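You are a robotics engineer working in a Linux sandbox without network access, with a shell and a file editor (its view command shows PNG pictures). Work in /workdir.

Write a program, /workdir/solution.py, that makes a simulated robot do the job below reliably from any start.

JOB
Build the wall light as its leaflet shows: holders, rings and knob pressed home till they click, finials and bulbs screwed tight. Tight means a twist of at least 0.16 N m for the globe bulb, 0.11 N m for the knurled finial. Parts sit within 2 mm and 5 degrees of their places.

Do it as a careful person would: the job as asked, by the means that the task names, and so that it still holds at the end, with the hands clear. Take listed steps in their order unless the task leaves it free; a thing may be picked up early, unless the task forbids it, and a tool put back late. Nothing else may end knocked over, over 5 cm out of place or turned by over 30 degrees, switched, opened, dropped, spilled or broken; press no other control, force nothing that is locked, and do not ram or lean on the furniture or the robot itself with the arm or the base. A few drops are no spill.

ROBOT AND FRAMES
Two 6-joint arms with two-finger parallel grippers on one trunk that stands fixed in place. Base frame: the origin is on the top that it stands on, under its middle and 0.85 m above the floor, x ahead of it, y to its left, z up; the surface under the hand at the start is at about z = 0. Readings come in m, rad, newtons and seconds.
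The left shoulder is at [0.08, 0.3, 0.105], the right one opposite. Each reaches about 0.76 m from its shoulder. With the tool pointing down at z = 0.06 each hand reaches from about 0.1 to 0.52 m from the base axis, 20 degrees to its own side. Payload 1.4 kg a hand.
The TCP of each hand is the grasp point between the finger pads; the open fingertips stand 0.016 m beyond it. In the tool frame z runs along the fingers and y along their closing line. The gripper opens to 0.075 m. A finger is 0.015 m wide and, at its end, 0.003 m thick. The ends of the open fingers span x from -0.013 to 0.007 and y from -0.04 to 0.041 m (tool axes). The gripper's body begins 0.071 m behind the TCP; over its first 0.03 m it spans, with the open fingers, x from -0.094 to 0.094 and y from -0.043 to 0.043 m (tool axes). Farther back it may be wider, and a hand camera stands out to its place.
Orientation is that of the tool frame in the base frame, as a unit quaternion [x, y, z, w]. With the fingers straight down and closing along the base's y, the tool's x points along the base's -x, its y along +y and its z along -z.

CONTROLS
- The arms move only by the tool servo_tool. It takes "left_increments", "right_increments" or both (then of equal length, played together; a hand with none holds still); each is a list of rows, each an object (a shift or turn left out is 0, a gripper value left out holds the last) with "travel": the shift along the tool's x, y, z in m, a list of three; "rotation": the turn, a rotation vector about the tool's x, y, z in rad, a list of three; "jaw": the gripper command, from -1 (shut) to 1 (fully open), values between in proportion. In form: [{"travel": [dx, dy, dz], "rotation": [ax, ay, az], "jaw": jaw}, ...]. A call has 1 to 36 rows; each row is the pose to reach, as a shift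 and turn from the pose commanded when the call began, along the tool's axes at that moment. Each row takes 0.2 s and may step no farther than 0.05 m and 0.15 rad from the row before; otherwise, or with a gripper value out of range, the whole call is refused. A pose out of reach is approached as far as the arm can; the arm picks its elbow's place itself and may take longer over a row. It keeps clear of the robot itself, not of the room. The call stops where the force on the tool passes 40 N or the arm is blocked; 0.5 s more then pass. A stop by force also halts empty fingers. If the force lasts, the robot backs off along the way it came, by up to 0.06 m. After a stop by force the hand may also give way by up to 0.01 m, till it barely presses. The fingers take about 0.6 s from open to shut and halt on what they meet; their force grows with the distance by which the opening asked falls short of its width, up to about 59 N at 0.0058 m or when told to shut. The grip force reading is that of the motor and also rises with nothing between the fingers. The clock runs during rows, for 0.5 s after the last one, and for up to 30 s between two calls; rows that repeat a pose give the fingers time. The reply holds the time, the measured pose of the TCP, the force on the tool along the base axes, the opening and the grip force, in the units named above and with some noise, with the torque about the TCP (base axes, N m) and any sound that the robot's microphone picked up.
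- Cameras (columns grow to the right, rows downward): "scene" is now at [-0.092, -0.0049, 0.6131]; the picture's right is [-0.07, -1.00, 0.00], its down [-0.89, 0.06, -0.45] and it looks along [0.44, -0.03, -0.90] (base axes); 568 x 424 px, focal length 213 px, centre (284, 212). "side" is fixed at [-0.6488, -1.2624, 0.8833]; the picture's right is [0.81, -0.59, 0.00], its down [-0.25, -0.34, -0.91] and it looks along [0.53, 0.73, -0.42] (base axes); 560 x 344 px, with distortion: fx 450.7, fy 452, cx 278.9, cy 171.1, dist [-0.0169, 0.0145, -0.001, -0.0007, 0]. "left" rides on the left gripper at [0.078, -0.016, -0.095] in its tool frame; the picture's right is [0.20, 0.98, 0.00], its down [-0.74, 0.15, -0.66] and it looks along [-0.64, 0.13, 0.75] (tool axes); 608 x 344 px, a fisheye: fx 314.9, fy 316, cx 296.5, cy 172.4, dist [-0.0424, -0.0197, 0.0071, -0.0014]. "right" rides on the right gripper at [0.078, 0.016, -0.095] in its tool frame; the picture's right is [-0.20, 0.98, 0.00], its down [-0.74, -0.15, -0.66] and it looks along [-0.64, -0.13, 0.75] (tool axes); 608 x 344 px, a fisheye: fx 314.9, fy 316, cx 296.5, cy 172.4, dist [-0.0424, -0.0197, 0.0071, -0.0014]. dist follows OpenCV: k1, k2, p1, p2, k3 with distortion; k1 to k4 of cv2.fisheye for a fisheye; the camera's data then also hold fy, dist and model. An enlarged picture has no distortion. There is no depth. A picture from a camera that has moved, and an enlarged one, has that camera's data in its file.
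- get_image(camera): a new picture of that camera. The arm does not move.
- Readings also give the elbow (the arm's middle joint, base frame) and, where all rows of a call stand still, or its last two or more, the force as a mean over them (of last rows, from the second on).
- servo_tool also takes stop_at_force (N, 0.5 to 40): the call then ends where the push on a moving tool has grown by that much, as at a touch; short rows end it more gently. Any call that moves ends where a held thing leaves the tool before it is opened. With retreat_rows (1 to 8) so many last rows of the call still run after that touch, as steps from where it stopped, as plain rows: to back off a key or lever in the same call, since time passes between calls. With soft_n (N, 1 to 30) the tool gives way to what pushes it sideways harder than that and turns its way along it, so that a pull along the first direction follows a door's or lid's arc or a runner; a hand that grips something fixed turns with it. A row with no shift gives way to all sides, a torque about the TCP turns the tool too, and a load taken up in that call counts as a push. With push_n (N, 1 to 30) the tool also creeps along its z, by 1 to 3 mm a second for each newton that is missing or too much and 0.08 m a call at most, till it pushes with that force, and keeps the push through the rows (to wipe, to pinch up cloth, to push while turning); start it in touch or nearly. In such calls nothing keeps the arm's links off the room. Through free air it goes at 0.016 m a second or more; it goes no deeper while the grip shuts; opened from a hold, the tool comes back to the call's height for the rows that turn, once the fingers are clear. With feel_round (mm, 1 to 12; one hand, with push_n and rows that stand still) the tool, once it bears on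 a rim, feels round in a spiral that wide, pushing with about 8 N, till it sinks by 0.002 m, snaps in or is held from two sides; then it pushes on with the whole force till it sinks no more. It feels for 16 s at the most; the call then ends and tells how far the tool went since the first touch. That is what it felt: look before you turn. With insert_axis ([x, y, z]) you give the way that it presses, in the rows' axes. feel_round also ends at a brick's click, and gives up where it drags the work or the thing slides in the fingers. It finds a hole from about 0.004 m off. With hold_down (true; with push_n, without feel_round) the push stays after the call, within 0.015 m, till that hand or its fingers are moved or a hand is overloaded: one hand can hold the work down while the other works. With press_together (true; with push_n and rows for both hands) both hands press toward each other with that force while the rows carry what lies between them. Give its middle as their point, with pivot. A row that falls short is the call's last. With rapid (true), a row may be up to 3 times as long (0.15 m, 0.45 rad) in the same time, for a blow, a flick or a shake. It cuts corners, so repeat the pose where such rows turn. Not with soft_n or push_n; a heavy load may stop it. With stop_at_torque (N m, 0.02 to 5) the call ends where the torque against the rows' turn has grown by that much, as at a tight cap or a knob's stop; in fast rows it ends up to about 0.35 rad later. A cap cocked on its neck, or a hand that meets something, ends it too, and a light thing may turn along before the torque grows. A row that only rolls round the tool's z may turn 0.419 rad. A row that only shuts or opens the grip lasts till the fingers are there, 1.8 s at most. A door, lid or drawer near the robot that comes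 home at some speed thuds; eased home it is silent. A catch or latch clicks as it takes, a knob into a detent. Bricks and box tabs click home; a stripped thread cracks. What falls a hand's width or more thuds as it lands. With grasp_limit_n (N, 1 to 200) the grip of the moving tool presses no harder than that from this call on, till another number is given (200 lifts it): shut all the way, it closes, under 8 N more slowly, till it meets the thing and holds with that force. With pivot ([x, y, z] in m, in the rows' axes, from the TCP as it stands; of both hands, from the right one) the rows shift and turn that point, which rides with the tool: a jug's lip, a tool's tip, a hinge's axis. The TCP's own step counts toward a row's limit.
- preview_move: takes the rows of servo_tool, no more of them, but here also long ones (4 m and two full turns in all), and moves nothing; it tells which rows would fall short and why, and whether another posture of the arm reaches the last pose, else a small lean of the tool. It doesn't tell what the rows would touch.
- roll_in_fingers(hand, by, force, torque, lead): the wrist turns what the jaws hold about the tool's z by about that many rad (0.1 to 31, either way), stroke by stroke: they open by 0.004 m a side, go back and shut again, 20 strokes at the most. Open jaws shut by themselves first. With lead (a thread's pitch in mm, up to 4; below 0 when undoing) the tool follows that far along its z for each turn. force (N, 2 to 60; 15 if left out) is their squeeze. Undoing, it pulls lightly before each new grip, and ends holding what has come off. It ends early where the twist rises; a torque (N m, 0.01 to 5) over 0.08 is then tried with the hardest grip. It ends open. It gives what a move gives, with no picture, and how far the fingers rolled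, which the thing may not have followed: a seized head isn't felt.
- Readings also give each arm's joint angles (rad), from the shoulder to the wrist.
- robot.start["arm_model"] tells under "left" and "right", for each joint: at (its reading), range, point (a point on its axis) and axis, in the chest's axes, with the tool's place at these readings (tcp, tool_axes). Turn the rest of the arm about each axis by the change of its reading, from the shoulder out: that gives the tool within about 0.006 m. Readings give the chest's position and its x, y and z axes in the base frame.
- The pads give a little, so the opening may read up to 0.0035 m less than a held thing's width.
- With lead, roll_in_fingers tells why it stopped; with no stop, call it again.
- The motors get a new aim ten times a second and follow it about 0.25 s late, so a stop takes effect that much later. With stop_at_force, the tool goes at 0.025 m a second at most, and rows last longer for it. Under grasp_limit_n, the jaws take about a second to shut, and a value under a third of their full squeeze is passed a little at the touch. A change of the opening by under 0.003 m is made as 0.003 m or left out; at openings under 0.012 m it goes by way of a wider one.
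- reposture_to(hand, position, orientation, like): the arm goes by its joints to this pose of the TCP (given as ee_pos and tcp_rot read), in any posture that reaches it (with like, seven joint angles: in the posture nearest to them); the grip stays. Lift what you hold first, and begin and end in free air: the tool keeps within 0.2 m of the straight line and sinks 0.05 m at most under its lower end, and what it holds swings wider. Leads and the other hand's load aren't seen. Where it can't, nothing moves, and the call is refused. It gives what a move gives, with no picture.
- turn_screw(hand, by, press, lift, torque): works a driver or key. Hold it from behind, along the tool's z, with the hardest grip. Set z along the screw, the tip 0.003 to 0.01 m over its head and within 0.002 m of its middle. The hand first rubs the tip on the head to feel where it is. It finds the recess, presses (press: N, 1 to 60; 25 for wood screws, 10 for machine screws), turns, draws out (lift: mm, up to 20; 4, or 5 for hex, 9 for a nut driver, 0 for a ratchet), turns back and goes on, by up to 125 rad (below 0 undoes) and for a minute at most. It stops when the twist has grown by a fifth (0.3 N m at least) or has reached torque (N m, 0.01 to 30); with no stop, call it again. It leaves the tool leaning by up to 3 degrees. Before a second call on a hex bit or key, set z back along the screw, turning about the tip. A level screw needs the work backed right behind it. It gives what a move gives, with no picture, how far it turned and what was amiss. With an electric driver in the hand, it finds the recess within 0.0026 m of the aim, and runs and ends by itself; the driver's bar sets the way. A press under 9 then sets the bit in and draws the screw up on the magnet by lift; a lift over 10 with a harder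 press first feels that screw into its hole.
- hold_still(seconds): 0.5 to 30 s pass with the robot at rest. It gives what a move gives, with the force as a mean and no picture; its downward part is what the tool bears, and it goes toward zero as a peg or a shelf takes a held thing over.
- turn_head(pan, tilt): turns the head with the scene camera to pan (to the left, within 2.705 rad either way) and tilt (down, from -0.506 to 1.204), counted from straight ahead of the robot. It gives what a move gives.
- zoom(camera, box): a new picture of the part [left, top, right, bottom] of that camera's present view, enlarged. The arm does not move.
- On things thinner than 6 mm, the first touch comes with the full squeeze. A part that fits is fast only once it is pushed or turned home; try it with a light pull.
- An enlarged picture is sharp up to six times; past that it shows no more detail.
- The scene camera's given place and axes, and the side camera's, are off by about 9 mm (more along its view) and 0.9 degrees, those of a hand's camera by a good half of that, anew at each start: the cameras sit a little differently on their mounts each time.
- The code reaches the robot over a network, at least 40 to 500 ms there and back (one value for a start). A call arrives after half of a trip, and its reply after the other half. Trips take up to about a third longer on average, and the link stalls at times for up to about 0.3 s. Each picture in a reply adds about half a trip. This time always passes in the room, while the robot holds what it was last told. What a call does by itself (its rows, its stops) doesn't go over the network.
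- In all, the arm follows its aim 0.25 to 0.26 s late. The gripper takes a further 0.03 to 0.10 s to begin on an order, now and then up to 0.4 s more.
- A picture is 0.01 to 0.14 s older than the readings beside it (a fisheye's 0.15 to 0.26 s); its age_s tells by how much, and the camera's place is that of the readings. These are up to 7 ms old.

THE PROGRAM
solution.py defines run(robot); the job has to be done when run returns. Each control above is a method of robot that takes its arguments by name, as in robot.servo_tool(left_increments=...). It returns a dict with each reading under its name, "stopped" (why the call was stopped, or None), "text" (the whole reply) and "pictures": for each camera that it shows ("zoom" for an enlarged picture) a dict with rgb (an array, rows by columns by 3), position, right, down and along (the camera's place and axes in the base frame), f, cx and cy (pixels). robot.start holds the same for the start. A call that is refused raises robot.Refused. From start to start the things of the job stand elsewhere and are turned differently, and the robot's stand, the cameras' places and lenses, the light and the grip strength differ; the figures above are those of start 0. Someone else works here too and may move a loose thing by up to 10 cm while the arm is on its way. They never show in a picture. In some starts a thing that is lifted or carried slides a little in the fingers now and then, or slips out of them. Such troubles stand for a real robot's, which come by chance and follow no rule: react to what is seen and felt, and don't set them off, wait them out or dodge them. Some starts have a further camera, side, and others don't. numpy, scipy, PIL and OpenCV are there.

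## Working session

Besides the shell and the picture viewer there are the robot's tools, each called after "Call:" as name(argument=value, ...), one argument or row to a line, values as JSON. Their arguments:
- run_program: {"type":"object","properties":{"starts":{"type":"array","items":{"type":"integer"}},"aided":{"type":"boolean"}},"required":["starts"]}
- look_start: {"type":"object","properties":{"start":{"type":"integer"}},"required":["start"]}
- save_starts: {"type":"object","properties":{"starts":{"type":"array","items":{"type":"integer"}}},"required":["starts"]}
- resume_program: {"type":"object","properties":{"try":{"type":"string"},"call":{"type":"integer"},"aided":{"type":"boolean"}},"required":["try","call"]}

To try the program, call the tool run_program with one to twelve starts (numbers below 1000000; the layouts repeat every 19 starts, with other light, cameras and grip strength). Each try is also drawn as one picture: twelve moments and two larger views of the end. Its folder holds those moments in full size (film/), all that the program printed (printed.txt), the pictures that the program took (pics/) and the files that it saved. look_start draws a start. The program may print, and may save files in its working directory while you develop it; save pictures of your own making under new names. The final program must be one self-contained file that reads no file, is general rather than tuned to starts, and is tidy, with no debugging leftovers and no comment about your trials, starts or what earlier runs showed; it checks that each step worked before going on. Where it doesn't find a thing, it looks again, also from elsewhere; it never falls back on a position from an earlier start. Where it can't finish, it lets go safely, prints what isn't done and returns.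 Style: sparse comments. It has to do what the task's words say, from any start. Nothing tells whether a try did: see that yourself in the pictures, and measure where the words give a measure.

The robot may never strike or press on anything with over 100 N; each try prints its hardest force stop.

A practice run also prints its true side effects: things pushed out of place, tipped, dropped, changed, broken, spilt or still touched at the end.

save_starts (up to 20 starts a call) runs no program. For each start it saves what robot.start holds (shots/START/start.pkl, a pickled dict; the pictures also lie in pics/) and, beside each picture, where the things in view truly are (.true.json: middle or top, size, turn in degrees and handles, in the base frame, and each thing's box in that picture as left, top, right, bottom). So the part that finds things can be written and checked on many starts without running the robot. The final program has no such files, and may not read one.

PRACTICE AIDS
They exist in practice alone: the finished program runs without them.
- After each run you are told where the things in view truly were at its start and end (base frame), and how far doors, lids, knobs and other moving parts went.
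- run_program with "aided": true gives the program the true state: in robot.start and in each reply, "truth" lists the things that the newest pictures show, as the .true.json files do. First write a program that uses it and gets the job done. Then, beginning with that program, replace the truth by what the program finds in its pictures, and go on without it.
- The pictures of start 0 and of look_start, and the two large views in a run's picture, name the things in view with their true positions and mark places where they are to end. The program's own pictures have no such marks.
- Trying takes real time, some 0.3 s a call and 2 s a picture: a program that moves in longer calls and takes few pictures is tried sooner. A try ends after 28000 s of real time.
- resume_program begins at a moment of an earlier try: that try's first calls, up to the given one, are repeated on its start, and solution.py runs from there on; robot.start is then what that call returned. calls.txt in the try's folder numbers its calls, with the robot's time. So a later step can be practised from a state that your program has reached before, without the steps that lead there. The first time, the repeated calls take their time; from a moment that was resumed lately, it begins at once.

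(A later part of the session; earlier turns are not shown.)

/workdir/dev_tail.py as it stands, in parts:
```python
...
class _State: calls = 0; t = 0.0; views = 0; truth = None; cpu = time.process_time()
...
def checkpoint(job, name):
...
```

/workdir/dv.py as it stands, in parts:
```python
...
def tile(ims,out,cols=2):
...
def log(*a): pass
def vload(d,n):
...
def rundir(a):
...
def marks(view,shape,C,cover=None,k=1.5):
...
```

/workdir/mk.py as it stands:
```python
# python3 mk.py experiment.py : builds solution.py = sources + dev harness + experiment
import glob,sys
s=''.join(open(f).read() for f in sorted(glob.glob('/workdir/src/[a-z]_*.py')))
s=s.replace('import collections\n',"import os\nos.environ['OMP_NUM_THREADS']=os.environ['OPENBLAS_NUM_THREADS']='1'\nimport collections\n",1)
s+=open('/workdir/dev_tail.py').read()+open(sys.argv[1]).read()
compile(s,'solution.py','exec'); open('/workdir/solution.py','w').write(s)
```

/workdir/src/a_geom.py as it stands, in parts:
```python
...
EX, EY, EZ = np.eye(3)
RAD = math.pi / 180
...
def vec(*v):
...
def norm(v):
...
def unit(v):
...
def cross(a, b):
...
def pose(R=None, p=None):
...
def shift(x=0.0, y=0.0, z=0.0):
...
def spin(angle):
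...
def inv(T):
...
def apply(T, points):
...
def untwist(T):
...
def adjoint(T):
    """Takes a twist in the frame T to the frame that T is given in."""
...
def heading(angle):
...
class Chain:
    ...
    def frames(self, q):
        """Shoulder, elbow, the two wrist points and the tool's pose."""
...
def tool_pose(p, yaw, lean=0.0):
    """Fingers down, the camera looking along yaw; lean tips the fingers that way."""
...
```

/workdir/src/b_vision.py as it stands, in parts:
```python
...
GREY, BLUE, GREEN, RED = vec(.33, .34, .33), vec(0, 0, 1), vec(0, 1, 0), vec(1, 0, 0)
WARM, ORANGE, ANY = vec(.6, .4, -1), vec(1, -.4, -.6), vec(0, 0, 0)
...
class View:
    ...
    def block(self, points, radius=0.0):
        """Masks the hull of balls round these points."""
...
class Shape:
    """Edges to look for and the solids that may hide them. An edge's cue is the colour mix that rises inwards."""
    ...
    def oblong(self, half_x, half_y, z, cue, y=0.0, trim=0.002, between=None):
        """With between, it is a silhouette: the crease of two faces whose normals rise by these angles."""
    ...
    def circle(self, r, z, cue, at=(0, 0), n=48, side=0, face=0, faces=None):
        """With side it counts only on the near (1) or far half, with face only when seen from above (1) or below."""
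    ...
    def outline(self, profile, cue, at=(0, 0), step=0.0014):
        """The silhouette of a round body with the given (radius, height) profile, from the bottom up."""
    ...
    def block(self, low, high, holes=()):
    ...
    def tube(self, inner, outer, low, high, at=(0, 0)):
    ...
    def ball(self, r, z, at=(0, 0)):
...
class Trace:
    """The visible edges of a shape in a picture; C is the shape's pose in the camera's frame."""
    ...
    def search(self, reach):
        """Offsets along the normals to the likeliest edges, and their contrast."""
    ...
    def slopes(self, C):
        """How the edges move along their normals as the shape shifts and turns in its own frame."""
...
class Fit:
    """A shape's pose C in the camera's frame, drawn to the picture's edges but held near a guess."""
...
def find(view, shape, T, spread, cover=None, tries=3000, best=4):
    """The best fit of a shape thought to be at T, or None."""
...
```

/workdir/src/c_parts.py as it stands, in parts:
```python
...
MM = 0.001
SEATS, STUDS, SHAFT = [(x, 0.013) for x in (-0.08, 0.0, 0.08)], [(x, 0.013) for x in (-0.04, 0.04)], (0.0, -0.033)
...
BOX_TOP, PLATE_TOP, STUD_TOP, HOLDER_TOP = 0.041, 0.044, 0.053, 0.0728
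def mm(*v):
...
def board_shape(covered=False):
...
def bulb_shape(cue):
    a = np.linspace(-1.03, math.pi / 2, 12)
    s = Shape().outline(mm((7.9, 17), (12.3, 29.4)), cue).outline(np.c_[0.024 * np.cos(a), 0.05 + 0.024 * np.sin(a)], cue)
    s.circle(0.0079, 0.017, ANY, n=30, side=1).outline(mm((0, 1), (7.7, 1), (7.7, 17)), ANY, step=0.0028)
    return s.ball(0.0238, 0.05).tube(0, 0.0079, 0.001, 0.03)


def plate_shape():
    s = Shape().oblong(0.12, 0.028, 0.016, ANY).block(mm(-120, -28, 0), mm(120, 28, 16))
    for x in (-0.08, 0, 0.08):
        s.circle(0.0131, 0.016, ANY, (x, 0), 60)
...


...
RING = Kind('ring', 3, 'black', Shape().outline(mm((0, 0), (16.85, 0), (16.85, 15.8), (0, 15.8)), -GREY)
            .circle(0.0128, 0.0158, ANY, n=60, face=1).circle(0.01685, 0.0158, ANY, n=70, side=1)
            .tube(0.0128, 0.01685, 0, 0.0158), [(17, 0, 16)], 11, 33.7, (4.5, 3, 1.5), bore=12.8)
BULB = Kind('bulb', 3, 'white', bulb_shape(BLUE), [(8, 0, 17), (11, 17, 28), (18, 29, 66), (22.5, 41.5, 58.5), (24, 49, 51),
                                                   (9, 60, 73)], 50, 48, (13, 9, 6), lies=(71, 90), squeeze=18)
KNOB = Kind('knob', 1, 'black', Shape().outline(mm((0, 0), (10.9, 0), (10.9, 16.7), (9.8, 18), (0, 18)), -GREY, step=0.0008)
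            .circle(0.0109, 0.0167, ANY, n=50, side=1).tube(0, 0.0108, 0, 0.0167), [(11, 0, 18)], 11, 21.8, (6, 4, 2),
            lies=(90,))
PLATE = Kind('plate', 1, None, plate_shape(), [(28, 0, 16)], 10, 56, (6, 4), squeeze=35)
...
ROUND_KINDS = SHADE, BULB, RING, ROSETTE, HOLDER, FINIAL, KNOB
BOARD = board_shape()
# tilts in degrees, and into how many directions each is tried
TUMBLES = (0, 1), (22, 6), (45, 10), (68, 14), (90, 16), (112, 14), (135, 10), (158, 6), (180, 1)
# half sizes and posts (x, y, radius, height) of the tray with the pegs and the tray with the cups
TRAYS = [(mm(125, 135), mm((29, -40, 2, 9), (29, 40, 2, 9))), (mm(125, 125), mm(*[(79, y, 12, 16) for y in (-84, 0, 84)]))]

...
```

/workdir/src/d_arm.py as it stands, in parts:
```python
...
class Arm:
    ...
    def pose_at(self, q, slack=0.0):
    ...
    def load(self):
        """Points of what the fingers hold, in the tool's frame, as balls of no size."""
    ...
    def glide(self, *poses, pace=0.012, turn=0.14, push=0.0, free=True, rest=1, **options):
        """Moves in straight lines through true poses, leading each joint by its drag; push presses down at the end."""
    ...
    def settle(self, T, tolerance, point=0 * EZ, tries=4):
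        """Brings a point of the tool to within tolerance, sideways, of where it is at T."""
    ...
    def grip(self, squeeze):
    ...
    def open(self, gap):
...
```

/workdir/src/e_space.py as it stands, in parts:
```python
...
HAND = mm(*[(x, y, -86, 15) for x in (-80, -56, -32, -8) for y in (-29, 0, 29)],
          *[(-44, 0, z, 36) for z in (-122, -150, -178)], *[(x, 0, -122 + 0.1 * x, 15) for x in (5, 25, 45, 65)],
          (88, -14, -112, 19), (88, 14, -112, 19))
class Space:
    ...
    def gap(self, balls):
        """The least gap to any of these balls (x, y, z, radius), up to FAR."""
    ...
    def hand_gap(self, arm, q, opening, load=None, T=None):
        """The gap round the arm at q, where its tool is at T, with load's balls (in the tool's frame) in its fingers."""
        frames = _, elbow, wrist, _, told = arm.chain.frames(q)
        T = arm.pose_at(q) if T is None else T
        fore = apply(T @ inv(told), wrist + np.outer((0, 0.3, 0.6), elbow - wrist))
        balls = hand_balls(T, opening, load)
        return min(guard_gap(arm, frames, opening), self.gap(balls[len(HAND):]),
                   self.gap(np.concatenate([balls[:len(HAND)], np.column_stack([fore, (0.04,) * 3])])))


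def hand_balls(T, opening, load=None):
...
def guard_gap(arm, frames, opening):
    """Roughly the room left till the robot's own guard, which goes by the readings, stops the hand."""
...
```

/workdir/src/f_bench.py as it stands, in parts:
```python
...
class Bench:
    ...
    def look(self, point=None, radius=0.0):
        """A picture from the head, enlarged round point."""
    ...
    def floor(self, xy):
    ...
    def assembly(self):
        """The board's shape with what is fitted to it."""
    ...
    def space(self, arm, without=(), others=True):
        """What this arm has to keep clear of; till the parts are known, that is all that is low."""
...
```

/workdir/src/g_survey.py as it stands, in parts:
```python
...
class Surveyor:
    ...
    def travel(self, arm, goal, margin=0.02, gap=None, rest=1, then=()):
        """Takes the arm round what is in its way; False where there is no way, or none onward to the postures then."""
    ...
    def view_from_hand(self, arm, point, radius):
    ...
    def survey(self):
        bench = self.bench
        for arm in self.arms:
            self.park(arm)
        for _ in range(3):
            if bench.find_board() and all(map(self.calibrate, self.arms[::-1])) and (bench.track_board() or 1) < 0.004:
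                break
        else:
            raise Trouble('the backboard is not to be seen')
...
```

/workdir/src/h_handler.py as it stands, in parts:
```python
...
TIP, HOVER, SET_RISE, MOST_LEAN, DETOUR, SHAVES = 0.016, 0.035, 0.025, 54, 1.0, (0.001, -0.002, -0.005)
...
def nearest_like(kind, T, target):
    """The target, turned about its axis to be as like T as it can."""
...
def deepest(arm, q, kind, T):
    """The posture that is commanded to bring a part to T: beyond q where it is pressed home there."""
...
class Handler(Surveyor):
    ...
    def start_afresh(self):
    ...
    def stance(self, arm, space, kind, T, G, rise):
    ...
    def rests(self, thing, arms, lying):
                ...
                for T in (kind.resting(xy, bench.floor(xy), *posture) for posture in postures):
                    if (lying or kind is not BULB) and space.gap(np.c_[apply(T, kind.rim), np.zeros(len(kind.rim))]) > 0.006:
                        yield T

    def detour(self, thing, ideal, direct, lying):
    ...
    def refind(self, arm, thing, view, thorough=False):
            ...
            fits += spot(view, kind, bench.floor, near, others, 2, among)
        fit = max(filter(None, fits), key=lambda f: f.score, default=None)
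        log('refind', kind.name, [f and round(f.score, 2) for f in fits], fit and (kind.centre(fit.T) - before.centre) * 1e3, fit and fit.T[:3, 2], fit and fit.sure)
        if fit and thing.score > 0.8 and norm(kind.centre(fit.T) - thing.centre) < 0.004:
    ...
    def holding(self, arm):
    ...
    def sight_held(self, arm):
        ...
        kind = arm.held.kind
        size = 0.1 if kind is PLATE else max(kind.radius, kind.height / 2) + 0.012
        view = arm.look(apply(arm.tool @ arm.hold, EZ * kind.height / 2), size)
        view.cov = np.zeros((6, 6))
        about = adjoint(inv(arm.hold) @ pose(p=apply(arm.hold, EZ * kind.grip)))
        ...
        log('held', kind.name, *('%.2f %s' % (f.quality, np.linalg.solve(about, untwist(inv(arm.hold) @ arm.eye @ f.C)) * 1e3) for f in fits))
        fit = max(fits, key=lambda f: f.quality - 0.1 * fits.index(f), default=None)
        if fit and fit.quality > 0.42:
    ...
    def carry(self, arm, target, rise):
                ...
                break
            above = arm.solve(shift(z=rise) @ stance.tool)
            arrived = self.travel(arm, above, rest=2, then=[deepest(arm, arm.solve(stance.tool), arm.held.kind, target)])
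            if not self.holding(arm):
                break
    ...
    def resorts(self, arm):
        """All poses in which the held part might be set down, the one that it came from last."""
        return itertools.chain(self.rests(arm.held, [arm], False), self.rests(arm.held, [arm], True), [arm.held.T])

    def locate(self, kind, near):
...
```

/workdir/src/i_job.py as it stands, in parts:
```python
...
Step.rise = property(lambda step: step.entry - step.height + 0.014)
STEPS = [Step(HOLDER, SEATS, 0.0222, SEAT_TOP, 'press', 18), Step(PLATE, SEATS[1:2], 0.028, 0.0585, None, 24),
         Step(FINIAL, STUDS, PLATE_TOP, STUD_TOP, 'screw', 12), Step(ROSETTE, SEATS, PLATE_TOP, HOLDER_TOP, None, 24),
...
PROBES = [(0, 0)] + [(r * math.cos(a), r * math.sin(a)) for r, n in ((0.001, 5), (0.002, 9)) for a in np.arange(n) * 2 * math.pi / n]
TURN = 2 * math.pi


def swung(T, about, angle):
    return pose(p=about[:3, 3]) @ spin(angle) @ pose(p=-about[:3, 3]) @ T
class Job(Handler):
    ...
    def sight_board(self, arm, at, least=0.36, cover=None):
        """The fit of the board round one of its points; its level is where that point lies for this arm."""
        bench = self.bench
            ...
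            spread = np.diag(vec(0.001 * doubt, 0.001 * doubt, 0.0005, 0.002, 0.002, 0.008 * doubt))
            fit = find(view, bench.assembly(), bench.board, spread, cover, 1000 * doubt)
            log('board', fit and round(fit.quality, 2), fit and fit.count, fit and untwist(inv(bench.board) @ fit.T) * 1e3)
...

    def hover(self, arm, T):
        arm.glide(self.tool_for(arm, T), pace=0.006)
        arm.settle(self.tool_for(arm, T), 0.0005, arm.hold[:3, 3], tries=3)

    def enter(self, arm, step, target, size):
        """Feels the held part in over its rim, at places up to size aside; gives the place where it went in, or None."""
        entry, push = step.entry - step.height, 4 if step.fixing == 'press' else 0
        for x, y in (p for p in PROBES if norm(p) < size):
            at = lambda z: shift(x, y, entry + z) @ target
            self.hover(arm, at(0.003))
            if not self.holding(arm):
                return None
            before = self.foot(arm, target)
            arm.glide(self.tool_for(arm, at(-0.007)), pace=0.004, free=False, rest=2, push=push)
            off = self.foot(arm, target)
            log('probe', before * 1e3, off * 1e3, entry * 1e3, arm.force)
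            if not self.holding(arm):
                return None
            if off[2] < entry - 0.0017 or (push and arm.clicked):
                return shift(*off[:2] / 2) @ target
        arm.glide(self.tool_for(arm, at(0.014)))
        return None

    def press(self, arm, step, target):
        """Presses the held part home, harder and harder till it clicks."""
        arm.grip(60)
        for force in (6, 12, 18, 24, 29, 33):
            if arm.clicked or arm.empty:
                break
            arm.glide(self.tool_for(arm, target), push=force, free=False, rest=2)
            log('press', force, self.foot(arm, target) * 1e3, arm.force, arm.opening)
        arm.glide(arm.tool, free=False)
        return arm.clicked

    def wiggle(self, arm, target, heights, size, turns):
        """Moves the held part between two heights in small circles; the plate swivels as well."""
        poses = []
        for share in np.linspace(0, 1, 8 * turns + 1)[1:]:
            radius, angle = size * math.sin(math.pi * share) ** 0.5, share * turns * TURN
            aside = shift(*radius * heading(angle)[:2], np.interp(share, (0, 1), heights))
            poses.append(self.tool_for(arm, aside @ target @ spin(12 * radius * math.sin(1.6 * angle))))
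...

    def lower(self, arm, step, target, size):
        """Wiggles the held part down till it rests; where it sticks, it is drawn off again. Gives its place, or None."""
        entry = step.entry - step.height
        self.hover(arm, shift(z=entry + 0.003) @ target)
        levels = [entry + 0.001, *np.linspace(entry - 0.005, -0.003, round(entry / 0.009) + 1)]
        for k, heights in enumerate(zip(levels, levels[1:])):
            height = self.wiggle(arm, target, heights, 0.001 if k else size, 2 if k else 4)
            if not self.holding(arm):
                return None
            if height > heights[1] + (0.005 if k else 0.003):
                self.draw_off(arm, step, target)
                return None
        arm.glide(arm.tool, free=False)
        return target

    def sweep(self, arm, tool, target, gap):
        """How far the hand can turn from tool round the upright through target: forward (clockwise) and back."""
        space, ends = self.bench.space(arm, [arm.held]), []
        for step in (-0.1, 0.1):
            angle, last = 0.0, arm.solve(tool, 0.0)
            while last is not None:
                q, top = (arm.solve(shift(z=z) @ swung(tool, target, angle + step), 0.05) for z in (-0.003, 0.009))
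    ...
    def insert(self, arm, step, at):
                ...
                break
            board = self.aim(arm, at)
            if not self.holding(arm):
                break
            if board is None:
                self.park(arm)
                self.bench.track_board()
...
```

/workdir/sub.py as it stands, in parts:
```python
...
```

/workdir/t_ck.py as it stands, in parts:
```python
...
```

```bash
cd /workdir && cat > t_x2.py <<'E'
exec(open('/workdir/t_ck.py').read())
ims=[]
for run,call,lean in (('37:69',746,54),('37:68',826,42),('37:68',779,30)):
    d=rundir(run)
    for f in sorted(glob.glob(d+'/view*.pkl')):
        x=pickle.load(open(f,'rb'))
        if x['call']==call: v=vload(d,x['n'])
    v.cov*=0
    G=tool_pose(EZ*BULB.grip,0,lean*RAD)@shift(x=.002,z=.013-TIP)
    T=v.T@inv(v.eye)@inv(G)
    about=adjoint(G@pose(p=apply(inv(G),EZ*BULB.grip)))
    for name,prof in (('old',mm((0,1),(7.7,1),(7.7,17))),('cone',mm((0,0),(4.4,0),(7.7,2.6),(7.7,17))),('c2',mm((0,.3),(4.4,.3),(7.7,2.3),(7.7,17)))):
        a=np.linspace(-1.03,math.pi/2,12)
        s=Shape().outline(mm((7.9,17),(12.3,29.4)),ANY).outline(np.c_[.024*np.cos(a),.05+.024*np.sin(a)],ANY)
        s.circle(.0079,.017,ANY,n=30,side=1).outline(prof,ANY,step=.0028).ball(.0238,.05).tube(0,.0079,.003 if name!='old' else .001,.03)
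        out=[]
        for tilt in (.03,.1):
            f=find(v,s,T,about*vec(.002,.0005,.002,tilt,tilt,tilt),tries=3000); out+=['%.2f'%f.quality,(np.linalg.solve(about,untwist(inv(T)@f.T))*1e3).round(1)]
            if tilt==.03 and name!='c2': ims.append(marks(v,s,f.C,k=2)[:560,420:900])
        print(run,name,*out)
tile(ims[0::2]+ims[1::2],'/workdir/tmp/a.png',3)
E
python3 t_x2.py
```

```text
37:69 old 0.72 [ -0.6   0.1  -0.5 -19.7  11.9  27.2] 0.79 [ -1.9   0.   -0.1 -13.3 157.7  18.3]
37:69 cone 0.73 [ -0.5   0.1  -0.7 -15.2  37.7  21.3] 0.84 [ -1.7  -0.   -0.4  -8.2 174.8  11.3]
37:69 c2 0.77 [ -0.5   0.1  -0.7 -15.9  32.7  22. ] 0.90 [ -1.    0.1  -0.6  -7.7 129.8  10.5]
37:68 old 0.77 [  0.5  -0.1  -0.8  35.7  -7.5 -32.1] 0.77 [  0.5  -0.   -0.8  38.1 -10.  -34.3]
37:68 cone 0.68 [  1.   -0.1  -1.3  39.   41.7 -35.3] 0.75 [  0.4  -0.   -0.9  40.1  91.4 -36.2]
37:68 c2 0.69 [  1.   -0.1  -1.3  38.8  20.5 -35.4] 0.79 [  0.5  -0.   -0.9  41.4  76.  -37.2]
37:68 old 0.64 [-0.3 -0.   0.  -9.7  1.9  5.6] 0.69 [ -0.4  -0.    0.  -16.7 -46.1   9.6]
37:68 cone 0.69 [ -0.3  -0.   -0.1 -10.1 -10.6   5.8] 0.75 [ -0.2  -0.   -0.2 -19.8 -12.8  11.4]
37:68 c2 0.64 [ -0.3  -0.   -0.  -14.7 -19.7   8.5] 0.74 [ -0.4  -0.    0.  -24.  -21.5  13.9]
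```

View /workdir/tmp/a.png

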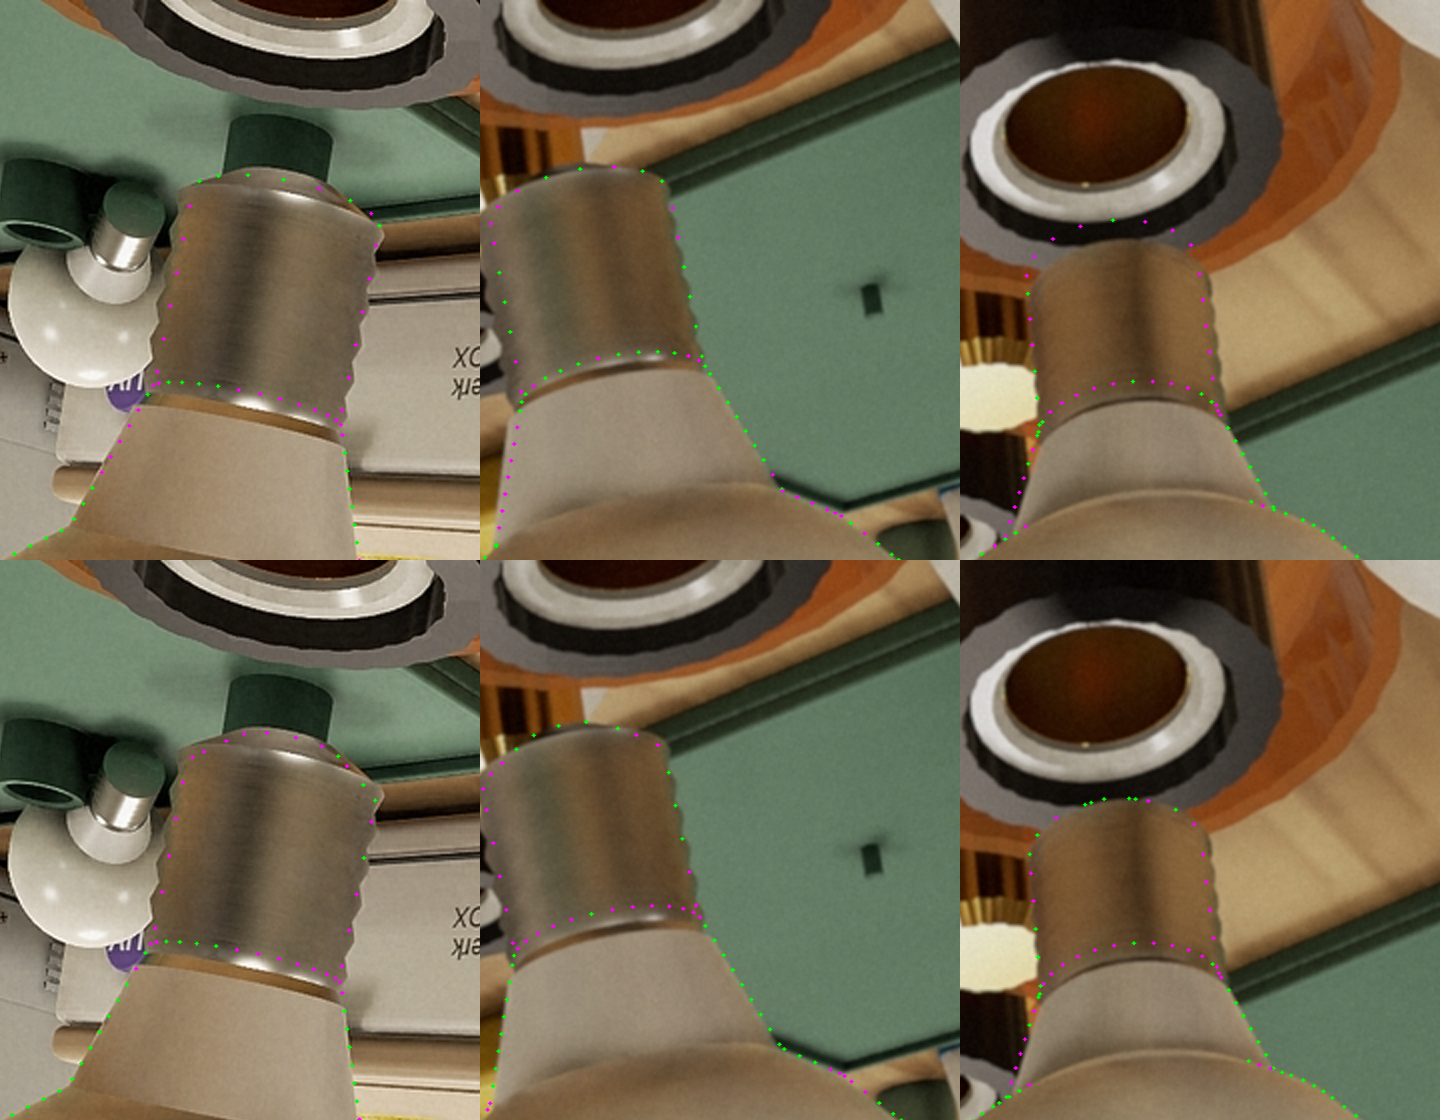

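```bash
cd /workdir && cat > t_bulb.py <<'E'
exec(open('/workdir/t_ck.py').read())
import re
def shape(p):
    z0,r0,z1,r1,z2,r2,r3,z3,R=p
    a=np.linspace(-1.03,math.pi/2,12)
    s=Shape().outline(mm((r2,z2),(r3,z3)),ANY,step=.0013).outline(np.c_[R*MM*np.cos(a),.05+R*MM*np.sin(a)],ANY)
    s.circle(r2*MM,z2*MM,ANY,n=30,side=1).outline(mm((0,z0),(r0,z0),(r1,z1),(r1,z2-1)),ANY,step=.0014).ball(.0238,.05).tube(0,.0079,.003,.03)
    return s
p=np.array([0,4.5,2.2,8.0,18,7.9,12.3,29.4,24.])
data=[]
for d in sorted(glob.glob('/workdir/runs/037_*')):
    want={}
    for l in open(d+'/log.txt'):
        m=re.search(r'plan bulb \w+ (direct)?.*lean (\S+)',l)
        if m: lean=float(m[2]); direct=m[1]
        if 'held bulb' in l and direct: want[int(l.split()[0])]=lean
    for f in sorted(glob.glob(d+'/view*.pkl')):
        x=pickle.load(open(f,'rb'))
        if x['call'] in want:
            v=vload(d,x['n']); v.cov*=0; lean=want[x['call']]
            G=tool_pose(EZ*BULB.grip,0,lean*RAD)@shift(x=.002,z=.013-TIP)
            T=v.T@inv(v.eye)@inv(G); about=adjoint(G@pose(p=apply(inv(G),EZ*BULB.grip)))
            sp=about*vec(.002,.0005,.003,.05,.05,.05)
            fit=find(v,shape(p),T,sp,tries=3000); v.layers={}
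            data.append([v,inv(v.T)@T,sp,fit.C,about,lean,d[-2:]])
print(len(data))
from scipy.spatial import cKDTree
for it in range(7):
    H=np.eye(9)*2.; b=np.zeros(9); s=shape(p); Q=[]
    ss=[shape(p+.05*e) for e in np.eye(9)]
    for D in data:
        v,C0,sp,C=D[:4]; f=Fit(v,s,C,C0,sp,reaches=(4,3,2)); D[3]=C=f.C; Q.append(f.quality)
        tr=Trace(v,s,C); o,g=tr.search(4 if it<4 else 2.5); J=tr.slopes(C); P=[]
        for s2 in ss:
            t2=Trace(v,s2,C); k=cKDTree(t2.uv).query(tr.uv)[1]; dd=t2.uv[k]-tr.uv
            P.append(np.where(np.linalg.norm(dd,axis=1)<.8,(dd*tr.normal).sum(1)/.05,0))
        P=np.array(P).T; w=np.clip((g-.03)/.1,0,1)/(1+(o/1.5)**2)
        K=np.linalg.inv(sp@sp.T); A=J.T@(J*w[:,None])+K; B=J.T@(P*w[:,None]); a=J.T@(w*o)-K@untwist(inv(C0)@C)
        H+=P.T@(P*w[:,None])-B.T@np.linalg.solve(A,B); b+=P.T@(w*o)-B.T@np.linalg.solve(A,a)
    p=p+np.linalg.solve(H,b); print(np.mean(Q).round(3),p.round(2))
for D,q in sorted(zip(data,Q),key=lambda x:x[0][5]): print('%s:%d %d q%.2f t%d;'%(D[6],D[0].call,D[5],q,np.linalg.solve(D[4],untwist(inv(D[1])@D[3]))[4]*1e3),end=' ')
E
python3 t_bulb.py
```

```text
34
0.772 [ 0.03  4.35  2.17  8.1  18.43  8.18 12.24 29.34 23.88]
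0.832 [-0.09  4.58  2.12  8.22 18.69  8.46 12.48 30.   23.9 ]
0.872 [-0.17  4.52  2.13  8.25 18.9   8.63 12.75 30.91 23.96]
0.87 [-0.27  4.3   2.17  8.27 19.    8.71 12.81 31.2  23.98]
0.87 [-0.35  4.33  2.12  8.29 18.96  8.75 13.01 31.75 24.03]
0.869 [-0.47  4.29  2.03  8.32 18.88  8.76 13.06 31.69 24.11]
0.869 [-0.55  4.21  1.98  8.32 18.86  8.77 13.1  31.76 24.12]
60:783 12 q0.79 t-3; 62:889 12 q0.79 t1; 64:849 12 q0.76 t21; 67:777 12 q0.79 t-36; 67:779 12 q0.80 t-37; 68:700 18 q0.81 t-19; 62:936 24 q0.86 t8; 62:985 24 q0.84 t-28; 62:987 24 q0.89 t-28; 58:881 30 q0.88 t43; 58:1032 30 q0.94 t4; 58:1107 30 q0.94 t7; 60:866 30 q0.84 t59; 61:933 30 q0.92 t-28; 61:937 30 q0.93 t-26; 63:998 30 q0.90 t38; 63:1162 30 q0.88 t35; 63:1237 30 q0.84 t34; 64:925 30 q0.92 t46; 64:1001 30 q0.90 t51; 67:879 30 q0.86 t33; 68:779 30 q0.83 t-38; 69:973 30 q0.91 t35; 60:948 36 q0.86 t41; 60:950 36 q0.85 t39; 61:862 36 q0.87 t49; 67:829 36 q0.83 t-78; 67:831 36 q0.85 t-77; 69:1055 36 q0.95 t7; 61:789 42 q0.88 t55; 68:826 42 q0.89 t48; 69:746 54 q0.93 t61; 69:788 54 q0.94 t103; 69:878 54 q0.90 t29; 
```

```bash
cd /workdir && python3 - <<'E'
exec(open('sub.py').read())
sub('c',"""    a = np.linspace(-1.03, math.pi / 2, 12)
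    s = Shape().outline(mm((7.9, 17), (12.3, 29.4)), cue).outline(np.c_[0.024 * np.cos(a), 0.05 + 0.024 * np.sin(a)], cue)
    s.circle(0.0079, 0.017, ANY, n=30, side=1).outline(mm((0, 1), (7.7, 1), (7.7, 17)), ANY, step=0.0028)
    return s.ball(0.0238, 0.05).tube(0, 0.0079, 0.001, 0.03)
""","""    a = np.linspace(-1.03, math.pi / 2, 12)
    s = Shape().outline(mm((8.7, 18.9), (12.3, 29.4)), cue).outline(np.c_[0.024 * np.cos(a), 0.05 + 0.024 * np.sin(a)], cue)
    s.circle(0.0087, 0.0189, ANY, n=30, side=1).outline(mm((0, 0), (4.4, 0), (8.25, 2.15), (8.25, 18)), ANY, step=0.002)
    return s.ball(0.0238, 0.05).tube(0, 0.0082, 0.0025, 0.03)
""")
sub('c',"""    s = Shape().oblong(0.12, 0.028, 0.016, ANY).block(mm(-120, -28, 0), mm(120, 28, 16))
""","""    s = Shape().oblong(0.12, 0.028, 0.016, ANY).block(mm(-120, -28, 0), mm(120, 28, 16))
""")
sub('c',"""BOARD = board_shape()
""","""BOARD = board_shape()
SHEET = Shape().block(mm(-120, -28, 12.7), mm(120, 28, 16.3), [(mm(x, 0), 0.0122) for x in (-80, 0, 80)])
MOUTHS = functools.reduce(lambda s, at: s.circle(0.0088, HOLDER_TOP, -BLUE, at, 60).circle(0.0125, HOLDER_TOP, ANY, at, 60),
                          SEATS, Shape())
""")
sub('e',"""        frames = _, elbow, wrist, _, told = arm.chain.frames(q)
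        T = arm.pose_at(q) if T is None else T
        fore = apply(T @ inv(told), wrist + np.outer((0, 0.3, 0.6), elbow - wrist))
        balls = hand_balls(T, opening, load)
        return min(guard_gap(arm, frames, opening), self.gap(balls[len(HAND):]),
                   self.gap(np.concatenate([balls[:len(HAND)], np.column_stack([fore, (0.04,) * 3])])))
""","""        frames = _, elbow, wrist, centre, told = arm.chain.frames(q)
        T = arm.pose_at(q) if T is None else T
        motor = centre + 0.062 * cross(unit(centre - wrist), heading(math.pi / 2 - arm.chain.side * q[0]))
        fore = apply(T @ inv(told), [motor, centre, *wrist + np.outer((0, 0.25, 0.5), elbow - wrist)])
        balls = hand_balls(T, opening, load)
        return min(guard_gap(arm, frames, opening), self.gap(balls[len(HAND):]),
                   self.gap(np.concatenate([balls[:len(HAND)], np.column_stack([fore, (0.04,) * 5])])))
""")
sub('h',"""        fit = max(filter(None, fits), key=lambda f: f.score, default=None)
        log('refind'""","""        fit = max(filter(None, fits), key=lambda f: f.score + 0.03 * (f is fits[0]), default=None)
        log('refind'""")
sub('h',"key=lambda f: f.quality - 0.1 * fits.index(f), default=None)","key=lambda f: f.quality - (0.1 if f.quality > 0.7 else 0.2) * fits.index(f), default=None)")
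sub('h',"""                    if (lying or kind is not BULB) and space.gap(np.c_[apply(T, kind.rim), np.zeros(len(kind.rim))]) > 0.006:
                        yield T
""","""                    rim = apply(T, kind.rim)
                    level = kind is not PLATE or all(bench.floor(p + (p - xy) / 4) == bench.floor(xy) for p in rim[:, :2])
                    if level and (lying or kind is not BULB) and space.gap(np.c_[rim, np.zeros(len(rim))]) > 0.006:
                        yield T
""")
sub('h',"""        \"\"\"All poses in which the held part might be set down, the one that it came from last.\"\"\"
        return itertools.chain(self.rests(arm.held, [arm], False), self.rests(arm.held, [arm], True), [arm.held.T])
""","""        \"\"\"All poses in which the held part might be set down; the one that it came from is the plate's first choice.\"\"\"
        thing = arm.held
        return itertools.chain([thing.T] * (thing.kind is PLATE), self.rests(thing, [arm], False), self.rests(thing, [arm], True), [thing.T])
""")
sub('h',"""            above = arm.solve(shift(z=rise) @ stance.tool)
            arrived = self.travel(arm, above, rest=2, then=[deepest(arm, arm.solve(stance.tool), arm.held.kind, target)])
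""","""            above, inward = arm.solve(shift(z=rise) @ stance.tool), 0.004 * unit(arm.foot[:2, 3] - target[:2, 3])
            below = [arm.solve(shift(*aside) @ stance.tool, -0.1) for aside in (0 * inward, inward)]
            arrived = self.travel(arm, above, rest=2, then=[deepest(arm, q, arm.held.kind, target) for q in below if q is not None])
""")
# the plate
sub('h',"""        size = 0.1 if kind is PLATE else max(kind.radius, kind.height / 2) + 0.012
        view = arm.look(apply(arm.tool @ arm.hold, EZ * kind.height / 2), size)
""","""        size = 0.1 if kind is PLATE else max(kind.radius, kind.height / 2) + 0.012
        view = arm.look(apply(arm.tool, apply(arm.hold, EZ * kind.height / 2) + 0.02 * EX * (kind is PLATE)), size)
""")
sub('i',"""        bench = self.bench
        view = self.view_from_hand(arm, apply(bench.board, (*at, 0.04)), 0.085)
        if arm.held:
            cover = [(arm.held.kind.outside, inv(arm.eye) @ arm.hold)]
        elif cover:
            cover = [(cover.kind.outside, inv(view.T) @ cover.T)]
""","""        bench, plate = self.bench, arm.held and arm.held.kind is PLATE
        middle = apply(arm.tool, 0.02 * EX) if plate else apply(bench.board, (*at, 0.04))
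        view = self.view_from_hand(arm, middle, 0.1 if plate else 0.085)
        if arm.held:
            cover = [(SHEET if plate else arm.held.kind.outside, inv(arm.eye) @ arm.hold)]
        elif cover:
            cover = [(cover.kind.outside, inv(view.T) @ cover.T)]
""")
sub('i',"fit = find(view, bench.assembly(), bench.board, spread, cover, 1000 * doubt)","fit = find(view, MOUTHS if plate else bench.assembly(), bench.board, spread, cover, 1000 * doubt)")
sub('i','''"""The fit of the board round one of its points; its level is where that point lies for this arm."""''',
'''"""The fit of the board round one of its points, or of the holders through the held plate's holes.
        Its level is where that point lies for this arm."""''')
E
sed -n 60,100p src/f_bench.py
```

```text
            view = View(self.robot.get_image(camera='scene')['pictures']['scene'])
        else:
            d = apply(inv(self.fix @ camera_pose(self.lens)), point)
            centre = np.clip(self.lens['f'] * d[:2] / d[2] + (self.lens['cx'], self.lens['cy']), 30, (538, 394))
            size = np.minimum(self.lens['f'] * radius / d[2] * vec(1.34, 1), np.minimum(centre, vec(568, 424) - centre))
            box = [int(round(v)) for v in np.r_[centre - size, centre + size]]
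            view = View(self.robot.zoom(camera='scene', box=box)['pictures']['zoom'])
        view.T, view.cov, view.wood = self.fix @ view.told, self.cov, self.wood
        self.mask(view)
        return view

    def mask(self, view, own=None):
        """Blocks out the robot."""
        view.block([0 * EZ], 0.066)
        for arm in self.arms:
            shoulder, elbow, wrist, centre, T = arm.chain.frames(arm.q + arm.x[:6])
            links, T = apply(arm.mount, [arm.chain.base - 0.08 * EZ, shoulder, elbow, wrist, centre]), arm.mount @ T
            view.block(apply(arm.foot, mm(*[(x, s * y, z) for x in (-38, 38) for s in (-1, 1) for y, z in ((116, 0), (45, 80))])))
            for k, radius in enumerate((0.045, 0.038, 0.05, 0.045)[:2 if arm is own else 4]):
                view.block(links[k:k + 2], radius + 0.004)
            if arm is not own:
                view.block(apply(T, np.r_[HAND[:, :3], mm((0, 45, 10), (0, -45, 10))]), 0.028)

    def find_board(self):
        """Finds the board from the head, and corrects that camera's pose by it."""
        wide = self.look()
        colour = wide.wood_colour()
        self.wood = wide.wood = self.wood if colour is None else colour
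        seen, fits = [], []
        for T in board_guesses(wide):
            if all(norm(T[:3, 3] - p) > 0.06 for p in seen):
                seen.append(T[:3, 3])
                view = self.look(T[:3, 3], 0.17)
                spread = np.diag((0.012, 0.012, 0.008, 0.02, 0.02, 0.06))
                fits += filter(None, [find(view, BOARD, G, spread, tries=8000) for G in (T, T @ shift(y=0.026) @ spin(math.pi))])
                if any(f.quality > 0.6 for f in fits):
                    break
        fit = max(fits, key=lambda f: f.quality, default=None)
        if not fit or fit.quality < 0.45:
            return False
        doubt = adjoint(fit.view.T) * vec(0.005, 0.005, 0.008, 0.008, 0.008, 0.008)
```

```bash
cd /workdir && python3 - <<'E'
exec(open('sub.py').read())
s=open('src/i_job.py').read()
a=s.index("    def hover(self"); b=s.index("    def wiggle(self")
s=s[:a]+'''    def hover(self, arm, T):
        """Brings the held part to T; False where it is lost or the arm can't get there."""
        if arm.glide(self.tool_for(arm, T), pace=0.006) and not arm.empty:
            arm.refused.append(arm.q)
            return False
        arm.settle(self.tool_for(arm, T), 0.0005, arm.hold[:3, 3], tries=3)
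        return self.holding(arm)

    def line_up(self, arm, step, at, board):
        """Measures the plate and the holders once more, from just over them."""
        near = self.hover(arm, board @ shift(*at, step.entry + 0.004))
        fit = near and self.sight_held(arm) and self.sight_board(arm, at)
        return fit.level if fit else board

    def enter(self, arm, step, target, size):
        """Feels the held part in over its rim, at places up to size aside; gives the place where it went in, or None."""
        entry, push = step.entry - step.height, 4 if step.fixing == 'press' else 0
        inside = entry - SINKS.get(step.kind, CHAMFER)
        for x, y in (p for p in PROBES if norm(p) < size):
            at = lambda z: shift(x, y, entry + z) @ target
            if not self.hover(arm, at(0.003)):
                break
            before = self.foot(arm, target)
            arm.glide(self.tool_for(arm, at(-0.007)), pace=0.004, free=False, rest=2, push=push)
            off = self.foot(arm, target)
            log('probe', before * 1e3, off * 1e3, round(entry * 1e3, 1), arm.force)
            found, height = shift(*off[:2] / 2) @ target, off[2]
            if inside < height < entry - CHAMFER and not arm.empty:
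                height = self.wiggle(arm, found, (entry - 0.007, inside - 0.006), 0.0015, 2)
            if not self.holding(arm):
                break
            if height < inside or (push and arm.clicked):
                return found
        if arm.held:
            arm.glide(self.tool_for(arm, at(0.014)))
        return None

    def press(self, arm, step, target):
        """Presses the held part home, harder and harder till it clicks."""
        arm.grip(60)
        for force in (6, 12, 18, 24, 29, 33, 37, 41, 45):
            if arm.clicked or arm.empty or (force > 33 and arm.force[2] > 29):
                break
            if arm.glide(self.tool_for(arm, target), push=force, free=False, rest=2) == 'out of reach':
                arm.refused.append(arm.q)
                break
            log('press', force, self.foot(arm, target) * 1e3, arm.force, arm.opening)
        arm.glide(arm.tool, free=False)
        return arm.clicked

'''+s[b:]
a=s.index("    def lower(self"); b=s.index("    def sweep(self")
s=s[:a]+'''    def lower(self, arm, step, target, size):
        """Wiggles the held part down till it rests; where it sticks, it is drawn off again. Gives its place, or None."""
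        entry = step.entry - step.height
        if not self.hover(arm, shift(z=entry + 0.003) @ target):
            return None
        log('hover', untwist(inv(nearest_like(step.kind, arm.tool @ arm.hold, target)) @ arm.tool @ arm.hold) * 1e3)
        levels = [entry + 0.001, *np.linspace(entry - 0.005, -0.003, round(entry / 0.009) + 1)]
        for k, (high, low) in enumerate(zip(levels, levels[1:])):
            for radius in (0.001, 0.0006, 0.0016) if k else (size, size + 0.0006):
                height, high = self.wiggle(arm, target, (high, low), radius, 2 if k else 4), low + 0.002
                if not self.holding(arm):
                    return None
                if height < low + (0.005 if k else 0.003):
                    break
            else:
                self.draw_off(arm, step, target)
                return None
        arm.glide(arm.tool, free=False)
        return target

'''+s[b:]
open('src/i_job.py','w').write(s)
sub('i',"Step(PLATE, SEATS[1:2], 0.028, 0.0585, None, 24)","Step(PLATE, SEATS[1:2], 0.028, 0.0594, None, 24)")
sub('i',"TURN = 2 * math.pi\n","TURN = 2 * math.pi\n# how far a part has sunk once it is surely over its rim\nCHAMFER, SINKS = 0.0017, {RING: 0.006, BULB: 0.0045, KNOB: 0.0075}\n")
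sub('i',"""            board = self.aim(arm, at)
            if not self.holding(arm):
""","""            board = self.aim(arm, at)
            if step.kind is PLATE and board is not None:
                board, size = self.line_up(arm, step, at, board), size - 0.0005
            if not self.holding(arm):
""")
E
cat > ex/p2.py <<'E'
def develop(robot):
    job = Job(robot); job.survey(); checkpoint(job, 'survey')
    for k, at in enumerate(SEATS):
        job.fit(STEPS[0], at); checkpoint(job, 'holder%d' % k)
    step, at = STEPS[1], SEATS[1]
    place = shift(*at, step.height); job.start_afresh(); arm = None
    while not arm: arm = job.advance(job.locate(PLATE, job.bench.board[:3, 3]), job.bench.board @ place, step.rise, step.lean)
    out = []
    for n, (size, squeeze) in enumerate([(0.7, 35), (1.2, 35), (0.35, 35), (0.7, 35), (1.2, 35), (0.35, 35), (0.7, 60), (1.2, 60), (0.35, 60), (0.7, 60), (1.2, 60), (0.35, 60)]):
        arm.grip(squeeze)
        if not job.carry(arm, job.bench.board @ place, step.rise): break
        board = job.line_up(arm, step, at, job.aim(arm, at))
        c = _State.calls
        ok = job.lower(arm, step, board @ place, size * MM) is not None
        log('RESULT', size, squeeze, ok); out.append(int(ok))
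        if not arm.held: break
        if ok:
            job.sight_held(arm)
            job.draw_off(arm, step, board @ place)
        q = arm.solve(shift(*job.rng.normal(size=2) * 0.03, 0.03) @ arm.tool @ spin(job.rng.choice((-0.4, 0.4))))
        if q is not None: job.travel(arm, q)
    print(out, job.finish())
E
python3 mk.py ex/p2.py && cat pl.sh && (time bash pl.sh holder,plate,bulb,knob) 2>&1 | cut -c1-200 | tail -30
```

```text
export OMP_NUM_THREADS=1 OPENBLAS_NUM_THREADS=1
timeout 560 python3 t_plan.py 0,1,2,3,4,5,6,7,8,9 $1 > tmp/p1.txt 2>&1 &
timeout 560 python3 t_plan.py 17,10,11,12,13,14,15,16,18 $1 > tmp/p2.txt 2>&1; wait; cat tmp/p1.txt tmp/p2.txt
L0 33s hol l-90:4.0[10s] r54:2.4 l0:0.1 | hol l-96:4.2 l54:2.3 r0:0.0 | bul r-18:3.6 | bul r78:4.0 r42:1.4
L1 57s hol l-90:3.6 l-48:2.3 l0:0.0 | hol l-90:4.1 l-48:2.2 l0:0.0 | bul l96:4.3[10s] l30:1.3 | bul r120:5.0[11s] l36:1.3 | bul l-84:3.4[9s] l30:1.2
L2 35s hol l84:3.9[10s] l54:2.3 l0:0.0 | hol l84:5.0 l-48:2.8 l0:0.1 | bul r54:3.4 | bul r-18:3.6
L3 47s hol l-96:3.6 l-48:2.3 l0:0.0 | bul r120:3.3[19s] l36:1.4 | bul r-42:4.2[11s] l30:1.2
L4 42s bul l90:2.8[13s] l36:1.3 | bul l-102:3.3[11s] l30:1.3
L5 30s hol l84:3.8[12s] l54:2.3 l0:0.0 | kno l42:2.6[8s]
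L6 44s hol l90:4.1 l54:2.3 l0:0.0 | bul l-12:3.5 | bul l-72:3.9[13s] l30:1.3 | bul r-90:4.0[8s] l30:1.3
L7 46s hol l84:3.8 l-48:2.4 l0:0.0 | bul l66:3.8[15s] l30:1.2 | bul r66:4.5 l30:1.3
L8 35s hol l-90:3.6[9s] l-48:2.4 l0:0.0 | hol l-90:3.5 l-48:2.2 l0:0.0 | hol l84:3.8 l-48:2.4 l0:0.0
L9 22s bul l-42:6.5(-2) l36:1.3
L17 24s hol l-90:3.6 l-48:2.2 l0:0.0 | pla l0:1.5(-2) | bul r-54:4.5 l30:1.2
L10 19s hol l90:3.8 l-48:2.4 l0:0.0 | bul l-24:3.2 | kno l-24:2.7
L11 11s bul r48:2.2
L12 43s hol l84:4.1 l-48:2.4 l0:0.0 | bul r-96:4.1[13s] l30:1.3 | bul r72:5.5(-2) l36:1.3
L13 48s MISSING finial | hol l-90:3.6[12s] l-42:2.3 l0:0.0 | hol l84:3.9[11s] l54:2.4 l0:0.0 | bul r-90:4.2[8s] l30:1.3
L14 22s 
L15 48s hol l-48:4.0[19s] l0:0.1 | hol l90:4.6[14s] l-42:2.5 l0:0.1 | kno l-18:2.2
L16 29s hol l84:3.8 l-48:2.4 l0:0.0 | NOPLAN plate  [[424, 278, 11]] | bul l-12:3.1 | kno l-24:2.9
L18 27s hol l84:3.8 l-48:2.4 l0:0.0 | bul r72:4.0 l30:1.3

real	6m37.347s
user	11m8.296s
sys	0m0.341s
```

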